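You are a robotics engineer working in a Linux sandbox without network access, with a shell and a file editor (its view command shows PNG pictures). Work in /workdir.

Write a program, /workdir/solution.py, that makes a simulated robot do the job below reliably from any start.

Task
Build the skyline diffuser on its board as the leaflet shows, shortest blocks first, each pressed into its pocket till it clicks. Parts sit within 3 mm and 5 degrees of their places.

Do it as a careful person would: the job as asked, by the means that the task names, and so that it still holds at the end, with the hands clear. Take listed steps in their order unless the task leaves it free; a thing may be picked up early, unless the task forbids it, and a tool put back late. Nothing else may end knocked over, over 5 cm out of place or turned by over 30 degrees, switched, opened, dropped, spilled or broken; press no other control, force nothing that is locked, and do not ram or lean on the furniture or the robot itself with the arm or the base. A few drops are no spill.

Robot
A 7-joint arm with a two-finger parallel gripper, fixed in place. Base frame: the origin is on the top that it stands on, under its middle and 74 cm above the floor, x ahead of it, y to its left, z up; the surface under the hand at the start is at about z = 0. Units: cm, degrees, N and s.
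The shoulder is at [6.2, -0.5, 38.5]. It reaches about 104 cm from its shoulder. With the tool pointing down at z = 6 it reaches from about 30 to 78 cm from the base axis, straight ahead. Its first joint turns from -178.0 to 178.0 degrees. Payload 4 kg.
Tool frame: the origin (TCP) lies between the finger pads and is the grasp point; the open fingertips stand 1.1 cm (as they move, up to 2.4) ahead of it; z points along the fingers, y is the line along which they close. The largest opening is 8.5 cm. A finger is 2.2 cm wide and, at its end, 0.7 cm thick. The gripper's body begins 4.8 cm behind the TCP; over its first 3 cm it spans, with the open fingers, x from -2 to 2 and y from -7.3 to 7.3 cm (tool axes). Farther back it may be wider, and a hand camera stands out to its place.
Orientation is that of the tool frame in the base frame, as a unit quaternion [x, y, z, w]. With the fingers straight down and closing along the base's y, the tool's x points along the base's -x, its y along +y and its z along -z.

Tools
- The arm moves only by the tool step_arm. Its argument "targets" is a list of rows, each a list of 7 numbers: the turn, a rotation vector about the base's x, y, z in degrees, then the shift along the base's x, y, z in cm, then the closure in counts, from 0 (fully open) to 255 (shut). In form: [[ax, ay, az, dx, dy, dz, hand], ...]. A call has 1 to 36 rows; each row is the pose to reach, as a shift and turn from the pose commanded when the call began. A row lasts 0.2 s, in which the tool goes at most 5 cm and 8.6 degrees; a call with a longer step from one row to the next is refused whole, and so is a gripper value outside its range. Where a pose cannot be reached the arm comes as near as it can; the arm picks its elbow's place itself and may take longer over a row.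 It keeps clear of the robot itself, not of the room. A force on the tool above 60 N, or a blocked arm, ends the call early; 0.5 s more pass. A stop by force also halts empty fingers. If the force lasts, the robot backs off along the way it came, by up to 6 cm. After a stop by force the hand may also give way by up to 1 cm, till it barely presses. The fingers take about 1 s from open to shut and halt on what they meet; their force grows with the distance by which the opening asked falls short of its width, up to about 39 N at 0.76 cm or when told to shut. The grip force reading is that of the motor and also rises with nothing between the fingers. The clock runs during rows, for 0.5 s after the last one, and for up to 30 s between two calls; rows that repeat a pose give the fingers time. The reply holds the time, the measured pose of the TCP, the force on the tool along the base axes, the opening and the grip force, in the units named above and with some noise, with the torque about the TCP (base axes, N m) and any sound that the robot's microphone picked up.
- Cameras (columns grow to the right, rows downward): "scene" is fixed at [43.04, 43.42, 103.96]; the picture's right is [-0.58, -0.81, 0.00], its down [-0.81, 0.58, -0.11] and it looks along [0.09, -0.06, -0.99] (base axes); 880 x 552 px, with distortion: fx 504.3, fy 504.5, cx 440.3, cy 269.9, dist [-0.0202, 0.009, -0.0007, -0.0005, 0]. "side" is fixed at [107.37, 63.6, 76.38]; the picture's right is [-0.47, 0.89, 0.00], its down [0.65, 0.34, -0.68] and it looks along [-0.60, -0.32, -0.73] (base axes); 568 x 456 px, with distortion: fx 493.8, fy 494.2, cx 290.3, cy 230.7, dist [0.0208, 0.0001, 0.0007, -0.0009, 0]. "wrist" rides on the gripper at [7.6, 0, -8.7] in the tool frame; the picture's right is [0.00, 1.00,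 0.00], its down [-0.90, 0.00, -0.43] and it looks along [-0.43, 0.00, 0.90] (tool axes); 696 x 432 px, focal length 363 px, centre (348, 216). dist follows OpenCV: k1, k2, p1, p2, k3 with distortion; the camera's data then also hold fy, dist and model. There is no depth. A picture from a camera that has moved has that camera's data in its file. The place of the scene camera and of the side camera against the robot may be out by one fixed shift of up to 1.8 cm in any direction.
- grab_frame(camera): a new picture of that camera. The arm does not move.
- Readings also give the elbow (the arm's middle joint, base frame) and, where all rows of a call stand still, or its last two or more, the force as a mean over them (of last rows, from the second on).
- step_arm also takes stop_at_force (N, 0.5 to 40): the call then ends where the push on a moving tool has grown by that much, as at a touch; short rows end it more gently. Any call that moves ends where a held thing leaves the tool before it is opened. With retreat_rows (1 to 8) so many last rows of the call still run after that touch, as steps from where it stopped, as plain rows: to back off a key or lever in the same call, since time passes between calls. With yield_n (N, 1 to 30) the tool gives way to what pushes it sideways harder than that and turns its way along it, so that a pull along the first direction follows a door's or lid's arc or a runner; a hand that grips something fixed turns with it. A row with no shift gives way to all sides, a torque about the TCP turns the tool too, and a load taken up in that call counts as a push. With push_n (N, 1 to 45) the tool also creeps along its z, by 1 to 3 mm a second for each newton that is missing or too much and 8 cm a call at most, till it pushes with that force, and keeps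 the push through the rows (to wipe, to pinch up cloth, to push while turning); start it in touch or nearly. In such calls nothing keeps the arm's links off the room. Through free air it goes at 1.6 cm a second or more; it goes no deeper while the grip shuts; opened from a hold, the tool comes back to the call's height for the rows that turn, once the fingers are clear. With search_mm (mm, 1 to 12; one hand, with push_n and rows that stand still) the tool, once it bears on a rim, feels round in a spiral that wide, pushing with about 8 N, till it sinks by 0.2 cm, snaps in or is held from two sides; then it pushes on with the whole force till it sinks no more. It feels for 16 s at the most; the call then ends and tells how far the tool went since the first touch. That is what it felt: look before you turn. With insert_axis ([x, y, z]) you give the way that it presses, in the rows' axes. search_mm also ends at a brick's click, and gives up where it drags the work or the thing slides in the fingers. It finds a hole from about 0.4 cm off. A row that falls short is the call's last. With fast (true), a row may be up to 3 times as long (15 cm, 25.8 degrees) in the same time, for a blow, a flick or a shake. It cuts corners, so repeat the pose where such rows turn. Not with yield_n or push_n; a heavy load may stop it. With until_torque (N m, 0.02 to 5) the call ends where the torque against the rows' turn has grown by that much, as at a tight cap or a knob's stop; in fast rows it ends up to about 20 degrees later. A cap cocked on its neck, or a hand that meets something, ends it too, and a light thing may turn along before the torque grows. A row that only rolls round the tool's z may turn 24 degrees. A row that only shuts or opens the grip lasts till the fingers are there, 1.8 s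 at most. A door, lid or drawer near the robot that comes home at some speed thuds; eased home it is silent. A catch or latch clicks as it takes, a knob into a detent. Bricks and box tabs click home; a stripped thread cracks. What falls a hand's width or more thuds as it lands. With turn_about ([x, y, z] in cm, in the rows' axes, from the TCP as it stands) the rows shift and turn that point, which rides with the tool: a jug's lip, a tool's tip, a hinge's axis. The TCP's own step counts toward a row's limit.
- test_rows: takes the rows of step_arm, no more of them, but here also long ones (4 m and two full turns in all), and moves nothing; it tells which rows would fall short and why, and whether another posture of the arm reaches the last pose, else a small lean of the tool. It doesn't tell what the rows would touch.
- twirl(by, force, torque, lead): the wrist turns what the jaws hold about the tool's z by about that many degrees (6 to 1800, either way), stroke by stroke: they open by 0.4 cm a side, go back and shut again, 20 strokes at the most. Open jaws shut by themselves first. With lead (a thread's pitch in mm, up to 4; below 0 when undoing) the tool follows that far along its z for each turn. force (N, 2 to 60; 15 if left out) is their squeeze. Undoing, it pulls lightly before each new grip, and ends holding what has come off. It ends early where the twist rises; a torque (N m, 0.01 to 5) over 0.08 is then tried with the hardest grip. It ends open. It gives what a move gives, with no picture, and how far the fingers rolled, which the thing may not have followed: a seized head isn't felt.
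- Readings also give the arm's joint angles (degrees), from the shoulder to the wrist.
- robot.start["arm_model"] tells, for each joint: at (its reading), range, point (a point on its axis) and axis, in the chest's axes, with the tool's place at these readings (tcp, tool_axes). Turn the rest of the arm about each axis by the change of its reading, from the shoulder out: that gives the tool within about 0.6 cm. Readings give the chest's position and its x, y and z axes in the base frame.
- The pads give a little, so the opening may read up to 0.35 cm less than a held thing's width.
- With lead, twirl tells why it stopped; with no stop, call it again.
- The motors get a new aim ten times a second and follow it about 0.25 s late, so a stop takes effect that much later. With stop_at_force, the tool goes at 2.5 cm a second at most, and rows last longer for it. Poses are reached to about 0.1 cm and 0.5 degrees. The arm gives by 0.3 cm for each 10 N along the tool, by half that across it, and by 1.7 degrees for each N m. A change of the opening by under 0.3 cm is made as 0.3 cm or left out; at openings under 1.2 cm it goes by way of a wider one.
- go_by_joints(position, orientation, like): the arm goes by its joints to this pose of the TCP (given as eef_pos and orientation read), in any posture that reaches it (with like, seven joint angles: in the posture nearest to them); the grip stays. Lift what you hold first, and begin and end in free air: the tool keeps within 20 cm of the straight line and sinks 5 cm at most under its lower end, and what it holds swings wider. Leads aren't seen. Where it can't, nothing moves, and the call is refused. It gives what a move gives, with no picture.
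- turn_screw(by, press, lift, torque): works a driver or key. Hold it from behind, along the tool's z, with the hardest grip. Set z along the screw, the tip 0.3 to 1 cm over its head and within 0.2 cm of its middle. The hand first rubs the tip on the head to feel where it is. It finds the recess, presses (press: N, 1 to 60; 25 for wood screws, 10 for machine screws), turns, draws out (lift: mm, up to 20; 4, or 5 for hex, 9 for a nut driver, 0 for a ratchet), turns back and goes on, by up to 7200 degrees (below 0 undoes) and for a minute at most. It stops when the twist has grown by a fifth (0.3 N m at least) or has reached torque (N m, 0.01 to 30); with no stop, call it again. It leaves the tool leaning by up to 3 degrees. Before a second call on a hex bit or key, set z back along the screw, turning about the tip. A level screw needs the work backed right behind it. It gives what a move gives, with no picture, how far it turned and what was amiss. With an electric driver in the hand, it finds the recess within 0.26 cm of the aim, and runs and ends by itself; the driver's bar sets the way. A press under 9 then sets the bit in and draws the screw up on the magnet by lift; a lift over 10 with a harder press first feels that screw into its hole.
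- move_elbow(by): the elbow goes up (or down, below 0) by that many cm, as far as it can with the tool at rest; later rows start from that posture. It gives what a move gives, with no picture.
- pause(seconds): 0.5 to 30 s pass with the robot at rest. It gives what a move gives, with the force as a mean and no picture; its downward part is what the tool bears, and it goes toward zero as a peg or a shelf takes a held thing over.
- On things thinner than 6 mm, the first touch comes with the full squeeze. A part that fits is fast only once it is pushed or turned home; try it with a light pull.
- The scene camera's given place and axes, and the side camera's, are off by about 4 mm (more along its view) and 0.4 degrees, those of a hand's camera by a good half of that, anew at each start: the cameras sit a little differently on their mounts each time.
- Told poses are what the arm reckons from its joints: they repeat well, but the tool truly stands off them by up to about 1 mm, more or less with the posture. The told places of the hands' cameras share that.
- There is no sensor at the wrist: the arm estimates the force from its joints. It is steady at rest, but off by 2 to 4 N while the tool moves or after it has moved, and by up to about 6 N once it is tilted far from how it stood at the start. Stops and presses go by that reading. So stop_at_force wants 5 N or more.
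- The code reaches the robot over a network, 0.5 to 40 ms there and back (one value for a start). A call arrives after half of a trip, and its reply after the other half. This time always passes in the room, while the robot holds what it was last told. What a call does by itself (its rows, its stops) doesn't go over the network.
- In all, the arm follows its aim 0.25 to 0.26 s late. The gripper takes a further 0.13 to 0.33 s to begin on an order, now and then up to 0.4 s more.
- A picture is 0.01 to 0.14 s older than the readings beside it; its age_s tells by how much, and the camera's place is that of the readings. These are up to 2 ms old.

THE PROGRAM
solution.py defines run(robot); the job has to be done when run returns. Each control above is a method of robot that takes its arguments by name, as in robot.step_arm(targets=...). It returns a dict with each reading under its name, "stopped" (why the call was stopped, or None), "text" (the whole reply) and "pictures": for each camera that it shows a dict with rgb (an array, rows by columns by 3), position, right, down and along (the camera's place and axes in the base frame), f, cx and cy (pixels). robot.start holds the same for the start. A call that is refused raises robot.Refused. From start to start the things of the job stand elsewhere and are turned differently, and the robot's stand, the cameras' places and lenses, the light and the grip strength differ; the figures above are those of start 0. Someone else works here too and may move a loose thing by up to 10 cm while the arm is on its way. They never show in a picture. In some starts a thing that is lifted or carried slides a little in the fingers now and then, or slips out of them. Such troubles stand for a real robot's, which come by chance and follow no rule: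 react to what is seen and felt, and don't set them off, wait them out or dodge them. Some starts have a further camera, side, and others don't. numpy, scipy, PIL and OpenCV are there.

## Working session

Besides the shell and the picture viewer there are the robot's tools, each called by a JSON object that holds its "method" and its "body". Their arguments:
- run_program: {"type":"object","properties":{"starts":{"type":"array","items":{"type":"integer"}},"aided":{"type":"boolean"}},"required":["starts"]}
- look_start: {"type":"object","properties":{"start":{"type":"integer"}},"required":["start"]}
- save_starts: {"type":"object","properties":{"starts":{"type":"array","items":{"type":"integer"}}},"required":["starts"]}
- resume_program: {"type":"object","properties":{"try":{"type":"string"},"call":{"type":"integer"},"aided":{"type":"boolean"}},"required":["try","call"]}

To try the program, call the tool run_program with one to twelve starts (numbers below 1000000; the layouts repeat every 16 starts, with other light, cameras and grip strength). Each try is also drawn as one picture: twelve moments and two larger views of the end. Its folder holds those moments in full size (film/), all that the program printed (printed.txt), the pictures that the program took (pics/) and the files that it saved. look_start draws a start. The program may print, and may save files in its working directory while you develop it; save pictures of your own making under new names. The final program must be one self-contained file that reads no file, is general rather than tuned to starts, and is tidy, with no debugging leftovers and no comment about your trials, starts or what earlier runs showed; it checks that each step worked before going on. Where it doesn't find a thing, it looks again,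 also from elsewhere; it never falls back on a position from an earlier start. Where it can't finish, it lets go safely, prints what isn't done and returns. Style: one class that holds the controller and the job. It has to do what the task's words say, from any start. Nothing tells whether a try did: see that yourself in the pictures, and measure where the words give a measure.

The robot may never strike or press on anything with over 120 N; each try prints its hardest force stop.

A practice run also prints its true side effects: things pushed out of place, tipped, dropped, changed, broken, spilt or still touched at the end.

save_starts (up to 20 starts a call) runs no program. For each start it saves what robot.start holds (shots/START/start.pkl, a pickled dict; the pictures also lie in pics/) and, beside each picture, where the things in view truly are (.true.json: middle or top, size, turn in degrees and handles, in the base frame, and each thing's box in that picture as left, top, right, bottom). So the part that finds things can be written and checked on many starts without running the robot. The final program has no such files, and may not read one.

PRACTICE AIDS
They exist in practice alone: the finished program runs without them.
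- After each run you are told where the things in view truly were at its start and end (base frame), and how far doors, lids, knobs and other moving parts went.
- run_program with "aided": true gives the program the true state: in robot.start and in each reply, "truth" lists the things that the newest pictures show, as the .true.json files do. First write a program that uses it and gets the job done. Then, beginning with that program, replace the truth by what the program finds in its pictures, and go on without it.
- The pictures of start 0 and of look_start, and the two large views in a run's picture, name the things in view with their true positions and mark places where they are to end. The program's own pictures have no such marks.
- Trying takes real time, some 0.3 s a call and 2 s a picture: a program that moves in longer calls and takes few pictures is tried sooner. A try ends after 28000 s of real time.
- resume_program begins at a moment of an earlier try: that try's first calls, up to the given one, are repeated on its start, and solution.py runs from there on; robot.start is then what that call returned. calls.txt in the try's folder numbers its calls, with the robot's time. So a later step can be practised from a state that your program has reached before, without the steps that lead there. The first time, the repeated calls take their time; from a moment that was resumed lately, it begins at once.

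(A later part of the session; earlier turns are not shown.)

```bash
cd /workdir; cat a.txt | tail -30; awk 'length>120 {print FILENAME": "FNR}' src/*.py; cat mk.sh; wc -l src/*.py; ps aux | grep python | head
```

```text
miss 019_start70023 590 yellow (0, 1) False
miss 019_start70023 590 yellow (2, 3) False
miss 019_start70023 615 teal (3, 2) ((3, 2), array([-0.35,  0.35]), array([-0., -0.,  1.]))
miss 019_start70023 615 yellow (2, 1) False
miss 019_start70023 615 yellow (2, 3) False
019_start70023 fp 0 12 miss 5 24
miss 019_start80001 469 yellow (2, 3) False
miss 019_start80001 469 yellow (2, 1) False
miss 019_start80001 527 yellow (2, 3) False
miss 019_start80001 527 yellow (2, 1) False
019_start80001 fp 0 28 miss 9 47
019_start80006 fp 0 44 miss 9 61
miss 017_start525 427 teal (3, 2) ((3, 2), array([-0.5, -0.1]), array([-0., -0.,  1.]))
miss 017_start525 427 yellow (2, 3) False
miss 017_start525 427 yellow (2, 1) False
017_start525 fp 0 52 miss 12 73
Traceback (most recent call last):
  File "/workdir/t43.py", line 4, in <module>
    S=snapshots(run,'take_stock')
  File "/workdir/replay.py", line 38, in snapshots
    m=module(run); r=Robot(run,upto); out=[]; f=getattr(m.DiffuserBuilder,name)
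  File "/workdir/replay.py", line 23, in module
    src=open(glob.glob(f'/workdir/runs/{run}*')[0]+'/solution.py').read().split('# ================================================================ development')[0]
             ~~~~~~~~~~~~~~~~~~~~~~~~~~~~~~~~~~^^^
IndexError: list index out of range
#!/bin/bash
cd /workdir; cat src/*.py > main.py
if [ "$1" = final ]; then cp main.py solution.py; else cat main.py tail.txt > solution.py; fi
python -c "import solution" && wc -l solution.py
  179 src/1_head.py
  328 src/2_robot.py
  441 src/3_see.py
  165 src/4_survey.py
  180 src/5_plan.py
  325 src/6_job.py
 1618 total
agent     8449  0.0  0.0   4320  2652 ?        S    01:25   0:00 grep python
```

```bash
cd /workdir; cat src/1_head.py src/2_*.py
```

```text
"""Builds the skyline diffuser: every block goes into the pocket that the leaflet's map gives it.

The wrist camera is calibrated on the board. Board, leaflet and blocks are found by their colours
and then fitted by their edges. Grips and ways are planned against a box model of hand and table.
Units are cm, degrees and N; a pose is a 4x4 matrix, and a box is a pair (pose, half sizes).
"""
import itertools
from types import SimpleNamespace as Record

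import cv2
import numpy as np
from numpy.linalg import inv, norm
from scipy.optimize import linear_sum_assignment
from scipy.spatial import ConvexHull
from scipy.spatial.transform import Rotation

# The kit. A block's frame lies under the middle of its foot; the board's has y away from the label.
HEIGHT = {"yellow": 3.5, "teal": 6.0, "red": 8.5, "black": 11.0}
COUNT = {"yellow": 4, "teal": 3, "red": 4, "black": 4}
HALF, FOOT_HALF, FOOT = 1.9, 1.62, 1.1
BOARD_X, BOARD_Y, BOARD_TOP = 9.4, 10.2, 4.4
POCKET_HALF, POCKET_LIP, POCKET_FLOOR = 1.69, 4.2, 3.3
POCKETS = {(row, col): (4.0 * col - 6.0, 6.8 - 4.0 * row)
           for row in range(4) for col in range(4) if (row, col) != (1, 2)}
FRICTION = 0.65  # between a block and the table, at the most
EASED = 0.007  # a block's eased edges make it look farther off than it is, by this share
LABEL_X, LABEL_Y = (-7.0, 7.0), (-9.6, -8.0)
SHEET_HALF, SHEET_LENGTH, SHEET_LEAN = 21.1, 30.7, 60.0
MAP_MIDDLE, MAP_SCALE = (12.75, 6.6), 0.515

# The robot.
DOWN = np.diag([-1.0, 1.0, -1.0, 1.0])
PLATE_X, PLATE_Y, PLATE_Z = (-10.0, 11.9), (-13.5, 22.0), (6.5, 10.3)  # it overhangs the stand's foot
JOINT_LOW = np.array([-170.0, 2.0, -170.0, 14.0, -160.0, -110.0, -160.0])
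JOINT_HIGH = np.array([170.0, 115.0, 170.0, 141.0, 160.0, 110.0, 160.0])
FULL_GAP, WIDE_GAP, NARROW_GAP, GRIP_GAP = 8.5, 5.4, 4.6, 2 * HALF
GUARD_FORCE = 9.0
GIVE_OUT, GIVE_UP = 0.015, 0.056  # cm by which the arm gives for each N from below
AGILITY = 0.05  # the least singular value of the Jacobian that the arm should keep
RIM = 8.0  # a load keeps this far inside the known part of the table where it can
PATIENCE = 48
REGRIP = 3.0  # what a further grip costs; a lean of 40 degrees costs 1
DEAD_END = 40.0  # what it costs to put a block down where no way on is known
ALONG_PADS = np.array([1, 0, 1, 0, 1, 0])  # the shifts and turns of a block that shutting the fingers leaves alone

# How far a fitted pose may be expected to change: three shifts and three turns.
ON_TABLE = np.array([1.0, 1.0, 0.03, 0.05, 0.05, 10.0])
IN_HAND = np.array([0.6, 0.08, 0.6, 0.02, 6.0, 0.02])
ACROSS_PADS = np.array([0.6, 0.08, 0.6, 0.02, 0.02, 0.02])
ANY_WAY = np.array([1.0, 1.0, 1.0, 10.0, 10.0, 10.0])
ON_MOUNT = np.array([0.3, 0.3, 0.6, 0.4, 0.4, 0.4])


def turn(axis, degrees):
    angle = np.radians(np.asarray(degrees, float))
    i, j = {"x": (1, 2), "y": (2, 0), "z": (0, 1)}[axis]
    pose = np.tile(np.eye(4), angle.shape + (1, 1))
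    pose[..., i, i] = pose[..., j, j] = np.cos(angle)
    pose[..., j, i], pose[..., i, j] = np.sin(angle), -np.sin(angle)
    return pose


QUARTERS = turn("z", np.arange(0, 360, 90))


def shift(x, y, z):
    offset = np.stack(np.broadcast_arrays(x, y, z), -1)
    pose = np.tile(np.eye(4), offset.shape[:-1] + (1, 1))
    pose[..., :3, 3] = offset
    return pose


def twist(change):
    """The pose for three shifts and a rotation vector."""
    pose = shift(change[..., 0], change[..., 1], change[..., 2])
    pose[..., :3, :3] = Rotation.from_rotvec(change[..., 3:], degrees=True).as_matrix()
    return pose


def difference(start, end):
    """Shift and rotation vector from one pose to another, in the base's axes."""
    rotation = Rotation.from_matrix(end[:3, :3] @ start[:3, :3].T)
    return end[:3, 3] - start[:3, 3], rotation.as_rotvec(degrees=True)


def carry(pose, points):
    return np.asarray(points, float) @ np.swapaxes(pose[..., :3, :3], -1, -2) + pose[..., None, :3, 3]


def grid(*axes):
    return np.array(list(itertools.product(*axes)), float)


def ramp(value, width):
    return np.clip(0.5 + value / width, 0, 1)


def box(frame, xs, ys, zs):
    ends = np.array([xs, ys, zs], float)
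    return frame @ shift(*ends.mean(1)), np.abs(ends[:, 1] - ends[:, 0]) / 2


def grown(boxes, margin):
    return [(pose, half + margin) for pose, half in boxes]


def corners(solid):
    return carry(solid[0], grid(*[(-1, 1)] * 3) * solid[1])


def distance_to(points, boxes):
    """Distances from points (..., 3) to boxes, as (..., box)."""
    poses, halves = map(np.array, zip(*boxes))
    axes = poses[:, :3, :3].transpose(1, 0, 2).reshape(3, -1)
    origins = np.einsum("ki,kij->kj", poses[:, :3, 3], poses[:, :3, :3])
    local = (points @ axes).reshape(points.shape[:-1] + (len(poses), 3)) - origins
    return norm(np.maximum(np.abs(local) - halves, 0), axis=-1)


def clearance(frames, parts, obstacles, enough=1.0):
    """For each frame, the least gap between its boxes and the obstacles (by separating axes)."""
    part_poses, part_halves = map(np.array, zip(*parts))
    poses, halves = map(np.array, zip(*obstacles))
    least = np.full(len(frames), float(enough))
    for first in range(0, len(frames), 500):
        placed = frames[first:first + 500, None] @ part_poses
        apart = distance_to(placed[..., :3, 3], obstacles) - norm(part_halves, axis=1)[:, None]
        n, m, k = np.nonzero(apart < enough)
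        relative = inv(poses)[k] @ placed[n, m]
        own = relative[:, :3, :3].transpose(0, 2, 1)
        other = np.broadcast_to(np.eye(3), own.shape)
        axes = np.concatenate([other, own, np.cross(other[:, :, None], own[:, None]).reshape(-1, 9, 3)], 1)
        length = norm(axes, axis=2)
        gaps = (np.abs(axes @ relative[:, :3, 3:]) - np.abs(axes) @ halves[k][:, :, None]
                - np.abs(axes @ relative[:, :3, :3]) @ part_halves[m][:, :, None])[..., 0]
        gaps = np.where(length > 1e-3, gaps / np.maximum(length, 1e-3), -np.inf)
        np.minimum.at(least, first + n, gaps.max(1))
    return least


def hidden(eye, points, boxes):
    """Which points the boxes hide from the eye."""
    poses, halves = map(np.array, zip(*boxes))
    start = carry(inv(poses), [eye])
    ray = carry(inv(poses), points) - start
    ray[np.abs(ray) < 1e-9] = 1e-9
    low, high = (-halves[:, None] - start) / ray, (halves[:, None] - start) / ray
    enter, leave = np.minimum(low, high).max(2), np.maximum(low, high).min(2)
    return ((enter < leave) & (enter < 1) & (leave > 0)).any(0)


def sample(image, pixels):
    """Image values at pixels (rows, columns, 2); zero outside."""
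    pixels = np.clip(pixels, -9999, 9999).astype(np.float32)
    return np.concatenate([cv2.remap(image, pixels[i:i + 30000], None, cv2.INTER_LINEAR)
                           for i in range(0, len(pixels), 30000)])


def edges_of(solid, paint, spacing=0.35):
    """Points along a box's edges, with each edge's direction and its faces' normals, scaled by their widths."""
    pose, half = solid
    axes, found = pose[:3, :3].T, []
    flat = half[2] == 0
    for i, j, k in ((0, 1, 2), (1, 0, 2)) + (() if flat else ((2, 0, 1),)):
        steps = np.linspace(0.35 - half[i], half[i] - 0.35, max(2, int(2 * half[i] / spacing)))
        for a, b in itertools.product((-1, 1), (1,) if flat else (-1, 1)):
            points = pose[:3, 3] + steps[:, None] * axes[i] + a * half[j] * axes[j] + b * half[k] * axes[k]
            found.append(Record(points=points, along=axes[i], middle=pose[:3, 3], paint=paint,
                                faces=np.array([-2 * half[j] * axes[k] if flat else 2 * a * half[k] * axes[j],
                                                2 * b * half[j] * axes[k]])))
    return found


def patch(paint, points, weight, normal=(0, 0, 1)):
    """Surface points that speak for a pose (against it, with a weight below 0) where they show a paint."""
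    return Record(paint=paint, points=points, weights=np.full(len(points), weight / len(points)),
                  normals=np.tile(np.array(normal, float), (len(points), 1)))


class DiffuserBuilder:
    """The robot's controller and the job. A step that goes wrong raises RuntimeError and is planned anew."""

    def __init__(self, robot):
        self.robot = robot
        self.troubles = (RuntimeError, ValueError, robot.Refused)
        self.reading = robot.start
        self.closure = 0
        self.clicked = self.popped = False
        self.random = np.random.default_rng(0)
        arm = robot.start["arm_model"]
        points = np.array(arm["point"] + [arm["tcp"]]) + robot.start["chest position"]
        self.shoulder = np.array([*points[0, :2], points[1, 2]])
        self.links = norm(points[[3, 5, 7]] - points[[1, 3, 5]], axis=1)
        self.lens = inv(self.tool) @ self.camera_pose(robot.start["pictures"]["wrist"])
        self.mount = np.eye(4)
        self.wood = None
        self.board = self.sheet = self.held = self.grip = None
        self.blocks = []
        self.colours = {}
        self.table_points = [(0.0, 0.0)]
        self.attempted, self.failed_poses = None, []
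        self.doubtful, self.jammed = [], []

    # ---------------------------------------------------------------- the arm and the hand

    @property
    def tool(self):
        pose = shift(*self.reading["eef_pos"])
        pose[:3, :3] = Rotation.from_quat(self.reading["orientation"]).as_matrix()
        return pose

    @property
    def joints(self):
        return np.array(self.reading["joint angles"])

    def bearing(self, point):
        return np.degrees(np.arctan2(point[..., 1] - self.shoulder[1], point[..., 0] - self.shoulder[0]))

    def chain(self, joints):
        """For each posture, the frames of the seven joints; the last lies at the TCP."""
        frames = [shift(*self.shoulder) @ turn("z", joints[:, 0])]
        for i, link in enumerate(self.links):
            frames.append(frames[-1] @ turn("y", joints[:, 2 * i + 1]))
            frames.append(frames[-1] @ shift(0, 0, link) @ turn("z", -joints[:, 2 * i + 2]))
        return np.stack(frames, 1)

    def forward(self, joints):
        return self.chain(joints)[:, -1] @ turn("z", 180)

    def jacobian(self, joints):
        """How the tool shifts, in metres, and turns for a radian about each joint's axis."""
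        frames = self.chain(joints)
        axes = np.where(np.arange(7)[:, None] % 2, frames[..., :3, 1], frames[..., :3, 2])
        levers = (frames[:, -1:, :3, 3] - frames[..., :3, 3]) / 100
        return np.concatenate([np.cross(axes, levers), axes], 2).transpose(0, 2, 1)

    def agility(self, joints):
        return np.linalg.svd(self.jacobian(joints), compute_uv=False)[:, -1]

    def inverse(self, poses, near=None):
        """Joint angles with the elbow up, and whether they lie well within the arm's limits."""
        upper, fore, hand = self.links
        wrist = poses[:, :3, 3] - hand * poses[:, :3, 2]
        out, up = norm((wrist - self.shoulder)[:, :2], axis=1), wrist[:, 2] - self.shoulder[2]
        bend = np.arccos(np.clip((out ** 2 + up ** 2 - upper ** 2 - fore ** 2) / (2 * upper * fore), -1, 1))
        lean = np.degrees(np.arctan2(out, up) - np.arctan2(fore * np.sin(bend), upper + fore * np.cos(bend)))
        swing, bend = self.bearing(wrist), np.degrees(bend)
        rest = turn("y", -lean - bend) @ turn("z", -swing) @ poses @ turn("z", 180)
        pitch = np.degrees(np.arccos(np.clip(rest[:, 2, 2], -1, 1)))
        roll = np.where(pitch < 3, 0, np.degrees(np.arctan2(rest[:, 1, 2], rest[:, 0, 2])))
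        pitch = np.where(pitch < 3, np.degrees(rest[:, 0, 2]), pitch)
        spin = np.degrees(np.arctan2(rest[:, 1, 0] - rest[:, 0, 1], rest[:, 0, 0] + rest[:, 1, 1])) - roll
        both = np.array([[swing, lean, 0 * lean, bend, flip - roll, sign * pitch, flip - spin]
                         for flip, sign in ((0, 1), (180, -1))]).transpose(0, 2, 1)
        both = (both + 180) % 360 - 180
        fits = ((both >= JOINT_LOW) & (both <= JOINT_HIGH)).all(2)
        if near is None:
            pick = np.argmin(np.abs(both[..., 4]) + 0.5 * np.abs(both[..., 6]) + 1000 * ~fits, axis=0)
        else:
            pick = np.argmin(np.abs(both - near).sum(2), axis=0)
        every = np.arange(len(poses))
        return both[pick, every], fits[pick, every]

    @staticmethod
    def fingertip(gap):
        """How far the fingertips stand ahead of the TCP; they swing forward as they close."""
        return np.sqrt(5.75 ** 2 - (gap / 2 - 0.57) ** 2) - 3.3

    def finger_boxes(self, gap):
        half, tip = gap / 2, self.fingertip(gap)
        parts = [(1.1, half, half + 0.75, tip - 3.75, tip),
                 (1.0, half, half + 1.45, tip - 3.75, tip - 0.6),
                 (1.4, half, half + 2.4, tip - 5.0, tip - 3.6),
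                 (1.4, half, half + 3.5, tip - 7.0, tip - 4.2),
                 (2.0, half, half + 1.4, -8.5, tip - 5.2),
                 (1.4, 3.0, max(7.1, half + 3.3), -9.8, tip - 7.0)]
        boxes = [box(np.eye(4), (-x, x), (side * y0, side * y1), (z0, z1))
                 for x, y0, y1, z0, z1 in parts for side in (-1, 1)]
        return boxes + [box(np.eye(4), (-2.0, 2.0), (-4.3, 4.3), (-10.5, -4.8))]

    def hand_boxes(self, gap):
        """Fingers, then the gripper's body, the box at its back, both cameras and the wrist."""
        parts = [((-3.8, 3.8), 3.8, (-27.0, -10.3)), ((-5.6, -3.2), 1.9, (-12.5, -8.4)),
                 ((3.8, 10.3), 1.6, (-13.0, -8.2)), ((3.8, 8.2), 4.9, (-17.4, -14.0)),
                 ((-5.5, 5.5), 5.5, (-36.5, -26.0))]
        return self.finger_boxes(gap) + grown([box(np.eye(4), xs, (-y, y), zs) for xs, y, zs in parts], 0.3)

    def take_reading(self, reply):
        self.reading = reply
        heard = str(reply.get("heard", ""))
        self.clicked |= "snap" in heard
        self.popped |= "pop" in heard
        if self.held:
            self.held.pose = self.tool @ inv(self.grip)
            if reply["finger_gap"] < GRIP_GAP - 0.6 or "left the" in (reply["stopped"] or ""):
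                colour, self.held = self.held.colour, None
                self.blocks = [block for block in self.blocks if block.state != "held"]
                raise RuntimeError(f"the {colour} block slipped out of the fingers")

    def step(self, rows, **options):
        targets = [[*map(float, row), self.closure] for row in rows]
        self.take_reading(self.robot.step_arm(targets=targets, **options))

    def move(self, goal, guard=None):
        """Moves the tool in a straight line. Returns False if it met something on the way."""
        offset, rotation = difference(self.tool, goal)
        count = int(np.clip(np.ceil(max(norm(offset) / (0.5 if guard else 2.5), norm(rotation) / 5)), 1, 35))
        rows = [np.r_[rotation, offset] * min(1, i / count) for i in range(1, count + 2)]
        self.step(rows, **({"stop_at_force": guard} if guard else {}))
        offset, rotation = difference(self.tool, goal)
        return not self.reading["stopped"] and norm(offset) < 0.5 and norm(rotation) < 2

    def reach(self, goal, guard=GUARD_FORCE):
        if not self.move(goal, guard):
            raise RuntimeError(f"the hand stopped short of its goal: {self.reading['stopped']}")

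    def settle(self, goal):
        """Takes out what a move has left of the way to the goal."""
        for _ in range(2):
            offset, rotation = difference(self.tool, goal)
            if norm(offset) > 0.05 or norm(rotation) > 0.2:
                self.move(goal)

    def rise(self, by):
        """Goes straight up, as far as the arm reaches."""
        steps = shift(0, 0, np.linspace(0, by, 9)) @ self.tool
        bends = self.inverse(steps)[0][:, 3]
        self.move(steps[max(1, np.argmin(np.r_[bends[1:] > 8, False]))])

    def press(self, force):
        """Presses straight down with about that force, by aiming past the touch by what the arm gives, and lets off."""
        start = self.tool[:3, 3]
        stroke = -force * turn("z", self.bearing(start))[:3, :3] @ (GIVE_OUT, 0, GIVE_UP)
        self.step([np.r_[0, 0, 0, stroke * min(1, i / 7)] for i in range(1, 11)])
        if not self.reading["stopped"]:
            back = self.tool[:3, 3] - start - stroke
            self.step([np.r_[0, 0, 0, back * min(1, i / 3)] for i in range(1, 5)])

    def set_gap(self, gap):
        self.closure = 255 if gap == 0 else int(np.clip(round((8.52 - gap) / 0.0334), 0, 255))
        self.step(np.zeros((3, 6)))

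    def set_gap_in_air(self, gap):
        """Opens or shuts the empty fingers, after lifting them as far as it takes for them to touch nothing."""
        sweep = [part for width in np.linspace(self.reading["finger_gap"], gap, 6) for part in self.finger_boxes(width)]
        lifts = np.arange(0, 14, 1.5)
        room = clearance(shift(0, 0, lifts) @ self.tool, sweep, self.kit_boxes(), 0.6)
        if np.argmax(room):
            self.rise(lifts[np.argmax(room)])
        self.set_gap(gap)

    def follow(self, postures):
        """Goes from posture to posture by the joints or, where the arm declines that, in short straight moves."""
        for posture, pose in zip(postures, self.forward(postures)):
            try:
                orientation = Rotation.from_matrix(pose[:3, :3]).as_quat()
                self.take_reading(self.robot.go_by_joints(position=pose[:3, 3].tolist(),
                                                          orientation=orientation.tolist(), like=posture.tolist()))
            except self.robot.Refused:
                for between in self.forward(np.linspace(self.joints, posture, 4))[1:]:
                    self.reach(between, guard=None)
            if self.reading["stopped"]:
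                raise RuntimeError(f"the arm was stopped on its way: {self.reading['stopped']}")

    def ways(self, start, end, count):
        """Lists of so many postures from start to end. Few keep the TCP on a line and lead the wrist round its
        singularity; many make a random detour."""
        ends = self.forward(np.array([start, end]))[:, :3, 3]
        half = start[5] / (start[5] - end[5]) if start[5] * end[5] < 0 else 0.5
        middle = start + half * (end - start)
        detours = grid([0], [0], [0], [0], np.array([0, -0.5, -1]) * middle[4], [0, 25, -25], [0])
        if count > 5:
            detours = self.random.normal(size=(60, 7)) * np.outer(np.linspace(0.3, 1, 60), (40, 25, 0, 30, 60, 50, 0))
        for detour in detours if count > 2 else detours[:1]:
            knots = np.c_[[start, middle + detour, end], [ends[0], ends[0] + half * (ends[1] - ends[0]), ends[1]]]
            knots = np.array([np.interp(np.linspace(0, 2, count), range(3), column) for column in knots.T]).T
            postures, line = knots[:, :7], knots[:, 7:]
            for _ in range(6 if 2 < count <= 5 else 0):
                miss = (line - self.forward(postures)[:, :3, 3]) / 100
                steps = np.linalg.pinv(self.jacobian(postures)[:, :3, [0, 1, 3]], 0.1) @ miss[..., None]
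                postures[:, [0, 1, 3]] += np.clip(np.degrees(steps[..., 0]), -12, 12)
            if (postures[1:] > JOINT_LOW - 4).all() and (postures[1:] < JOINT_HIGH + 4).all():
                yield postures

    def is_free(self, postures, parts, obstacles, leeway):
        """Whether the arm can pass through these postures with the tool near straight lines and its parts clear,
        and with a load that goes toward the table's rim by no more than the leeway."""
        path = np.linspace(postures[:-1], postures[1:], 25, axis=1).reshape(-1, 7)
        poses, agility = self.forward(path), self.agility(path)
        points = poses[:, :3, 3].reshape(-1, 25, 3)
        stray = points - np.linspace(points[:, 0], points[:, -1], 25, axis=1)
        if (norm(stray, axis=2).max() > 8 or stray[..., 2].min() < -3.5
                or agility.min() < min(AGILITY, agility[0], agility[-1]) - 0.002):
            return False
        if self.held:
            inland = self.inland(poses[:, :3, 3])
            if inland.min() < min(RIM, inland[0], inland[-1]) - leeway:
                return False
        room = clearance(poses, parts, self.room_boxes())
        return room.min() > min(room[0], room[-1]) - 0.2 and clearance(poses, parts, obstacles).min() > 0.9

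    def plan_way(self, goal, posture):
        """How far to lift the tool and the goal so as to pass over all that may stand on the table, and the way."""
        parts = self.moving_boxes()
        obstacles = self.kit_boxes() + [box(np.eye(4), (-200, 200), (-200, 200), (0, max(HEIGHT.values())))]
        ends = np.array([self.tool, goal])
        lowest = np.array([min(corners((end @ pose, half))[:, 2].min() for pose, half in parts) for end in ends])
        for count, highest, leeway in ((2, 18, 2), (3, 19, 2), (5, 28, 2), (7, 42, 2), (7, 42, 8), (7, 42, 40)):
            for level in np.arange(12.5, highest, 1.5 if count == 2 else 3):
                lifts = np.maximum(level - lowest, 0)
                lifted = shift(0, 0, lifts) @ ends
                joints, fits = self.inverse(lifted, np.array([self.joints, posture]))
                start = joints[0] if lifts[0] > 0.3 else self.joints
                if fits[1] and start[3] > 8 and clearance(lifted, parts, obstacles).min() > 0.9:
                    for postures in self.ways(start, joints[1], count):
                        if self.is_free(postures, parts, obstacles, leeway):
                            return lifts, postures[1:]
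        raise RuntimeError("there is no free way for the arm")

    def lift(self, by):
        """Lifts the hand. Near the table's rim, a load goes up on a slant toward the board if there is room."""
        inward = (self.board.pose - self.tool)[:2, 3]
        for slant in (0.8, 0.4) if self.held and self.inland(self.tool[:3, 3]) < RIM else ():
            way = np.r_[inward * min(slant * by / norm(inward), 0.5), by]
            path = shift(*np.linspace(0, way, 13)[1:].T) @ self.tool
            joints, fits = self.inverse(path, self.joints)
            if (fits.all() and self.agility(joints).min() > AGILITY
                    and clearance(path, self.moving_boxes(), self.obstacles()).min() > 0.9):
                return self.reach(path[-1], guard=None)
        self.reach(shift(0, 0, by) @ self.tool, guard=None)

    def travel(self, goal):
        """Goes up, across and to the goal or straight above it."""
        posture = self.inverse(goal[None])[0][0]
        for _ in range(3):
            lifts, postures = self.plan_way(goal, posture)
            if lifts[0] <= 0.3:
                break
            self.lift(lifts[0])
        self.follow(postures)
        self.move(shift(0, 0, lifts[1]) @ goal)

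    # ---------------------------------------------------------------- the model of the table

    def seat(self, cell):
        return self.board.pose @ shift(*POCKETS[cell], POCKET_FLOOR)

    def in_state(self, *states):
        return [block for block in self.blocks if block.state in states]

    def neighbours(self, cell):
        return [block for block in self.in_state("set", "seated") if np.abs(np.subtract(block.cell, cell)).max() == 1]

    def set_board(self, pose):
        self.board.pose = pose
        for block in self.in_state("set", "seated"):
            block.pose = self.seat(block.cell)

    @staticmethod
    def block_boxes(colour, pose):
        """The painted body and the bare foot."""
        return [box(pose, (-HALF, HALF), (-HALF, HALF), (FOOT, HEIGHT[colour])),
                box(pose, (-FOOT_HALF, FOOT_HALF), (-FOOT_HALF, FOOT_HALF), (0, FOOT))]

    def board_box(self, top=BOARD_TOP):
        return box(self.board.pose, (-BOARD_X, BOARD_X), (-BOARD_Y, BOARD_Y), (0, top))

    def sheet_box(self):
        return box(self.sheet.pose @ turn("x", SHEET_LEAN), (-SHEET_HALF, SHEET_HALF), (0, SHEET_LENGTH), (-6, 0))

    def wall_boxes(self):
        """All that lies behind the leaflet, where a wall may run at a slight angle to it."""
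        depth = SHEET_LENGTH * np.cos(np.radians(SHEET_LEAN)) + 3
        return [box(self.sheet.pose @ turn("z", angle), (-90, 90), (depth, depth + 60), (0, 150)) for angle in (-6, 6)]

    def room_boxes(self, for_hand=True):
        """The robot's stand, the leaflet and the wall. A block may lie under the plate, but the hand keeps out."""
        stand = [box(np.eye(4), PLATE_X, PLATE_Y, (0, PLATE_Z[1]) if for_hand else PLATE_Z),
                 box(shift(*self.shoulder[:2], 0), (-7, 7), (-7, 7), (0, 48))]
        return stand + grown([self.sheet_box()], 0.8) + self.wall_boxes() if self.sheet else stand

    def inland(self, points):
        """How far points lie inside the part of the table on which things have been seen to stand."""
        sides = ConvexHull(np.r_[self.table_points, corners(self.sheet_box())[:, :2]]).equations
        return -(points[..., :2] @ sides[:, :2].T + sides[:, 2]).max(-1)

    def boxes_of(self, states, without, margin):
        return [part for block in self.in_state(*states) if not any(block is other for other in without)
                for part in grown(self.block_boxes(block.colour, block.pose), margin)]

    def loose_boxes(self, *without):
        return self.boxes_of(["loose"], without, 0.25)

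    def load_boxes(self, tool):
        """The held block, if there is one, with the tool at that pose."""
        return self.block_boxes(self.held.colour, tool @ inv(self.grip)) if self.held else []

    def moving_boxes(self):
        return self.hand_boxes(self.reading["finger_gap"]) + self.load_boxes(np.eye(4))

    def kit_boxes(self, *without, board_top=BOARD_TOP):
        table = [box(np.eye(4), (-200, 200), (-200, 200), (-20, 0.2))] + grown([self.board_box(board_top)], 0.15)
        return table + self.loose_boxes(*without) + self.boxes_of(["set", "seated"], without, 0.12)

    def obstacles(self, *without):
        return self.room_boxes() + self.kit_boxes(*without)
```

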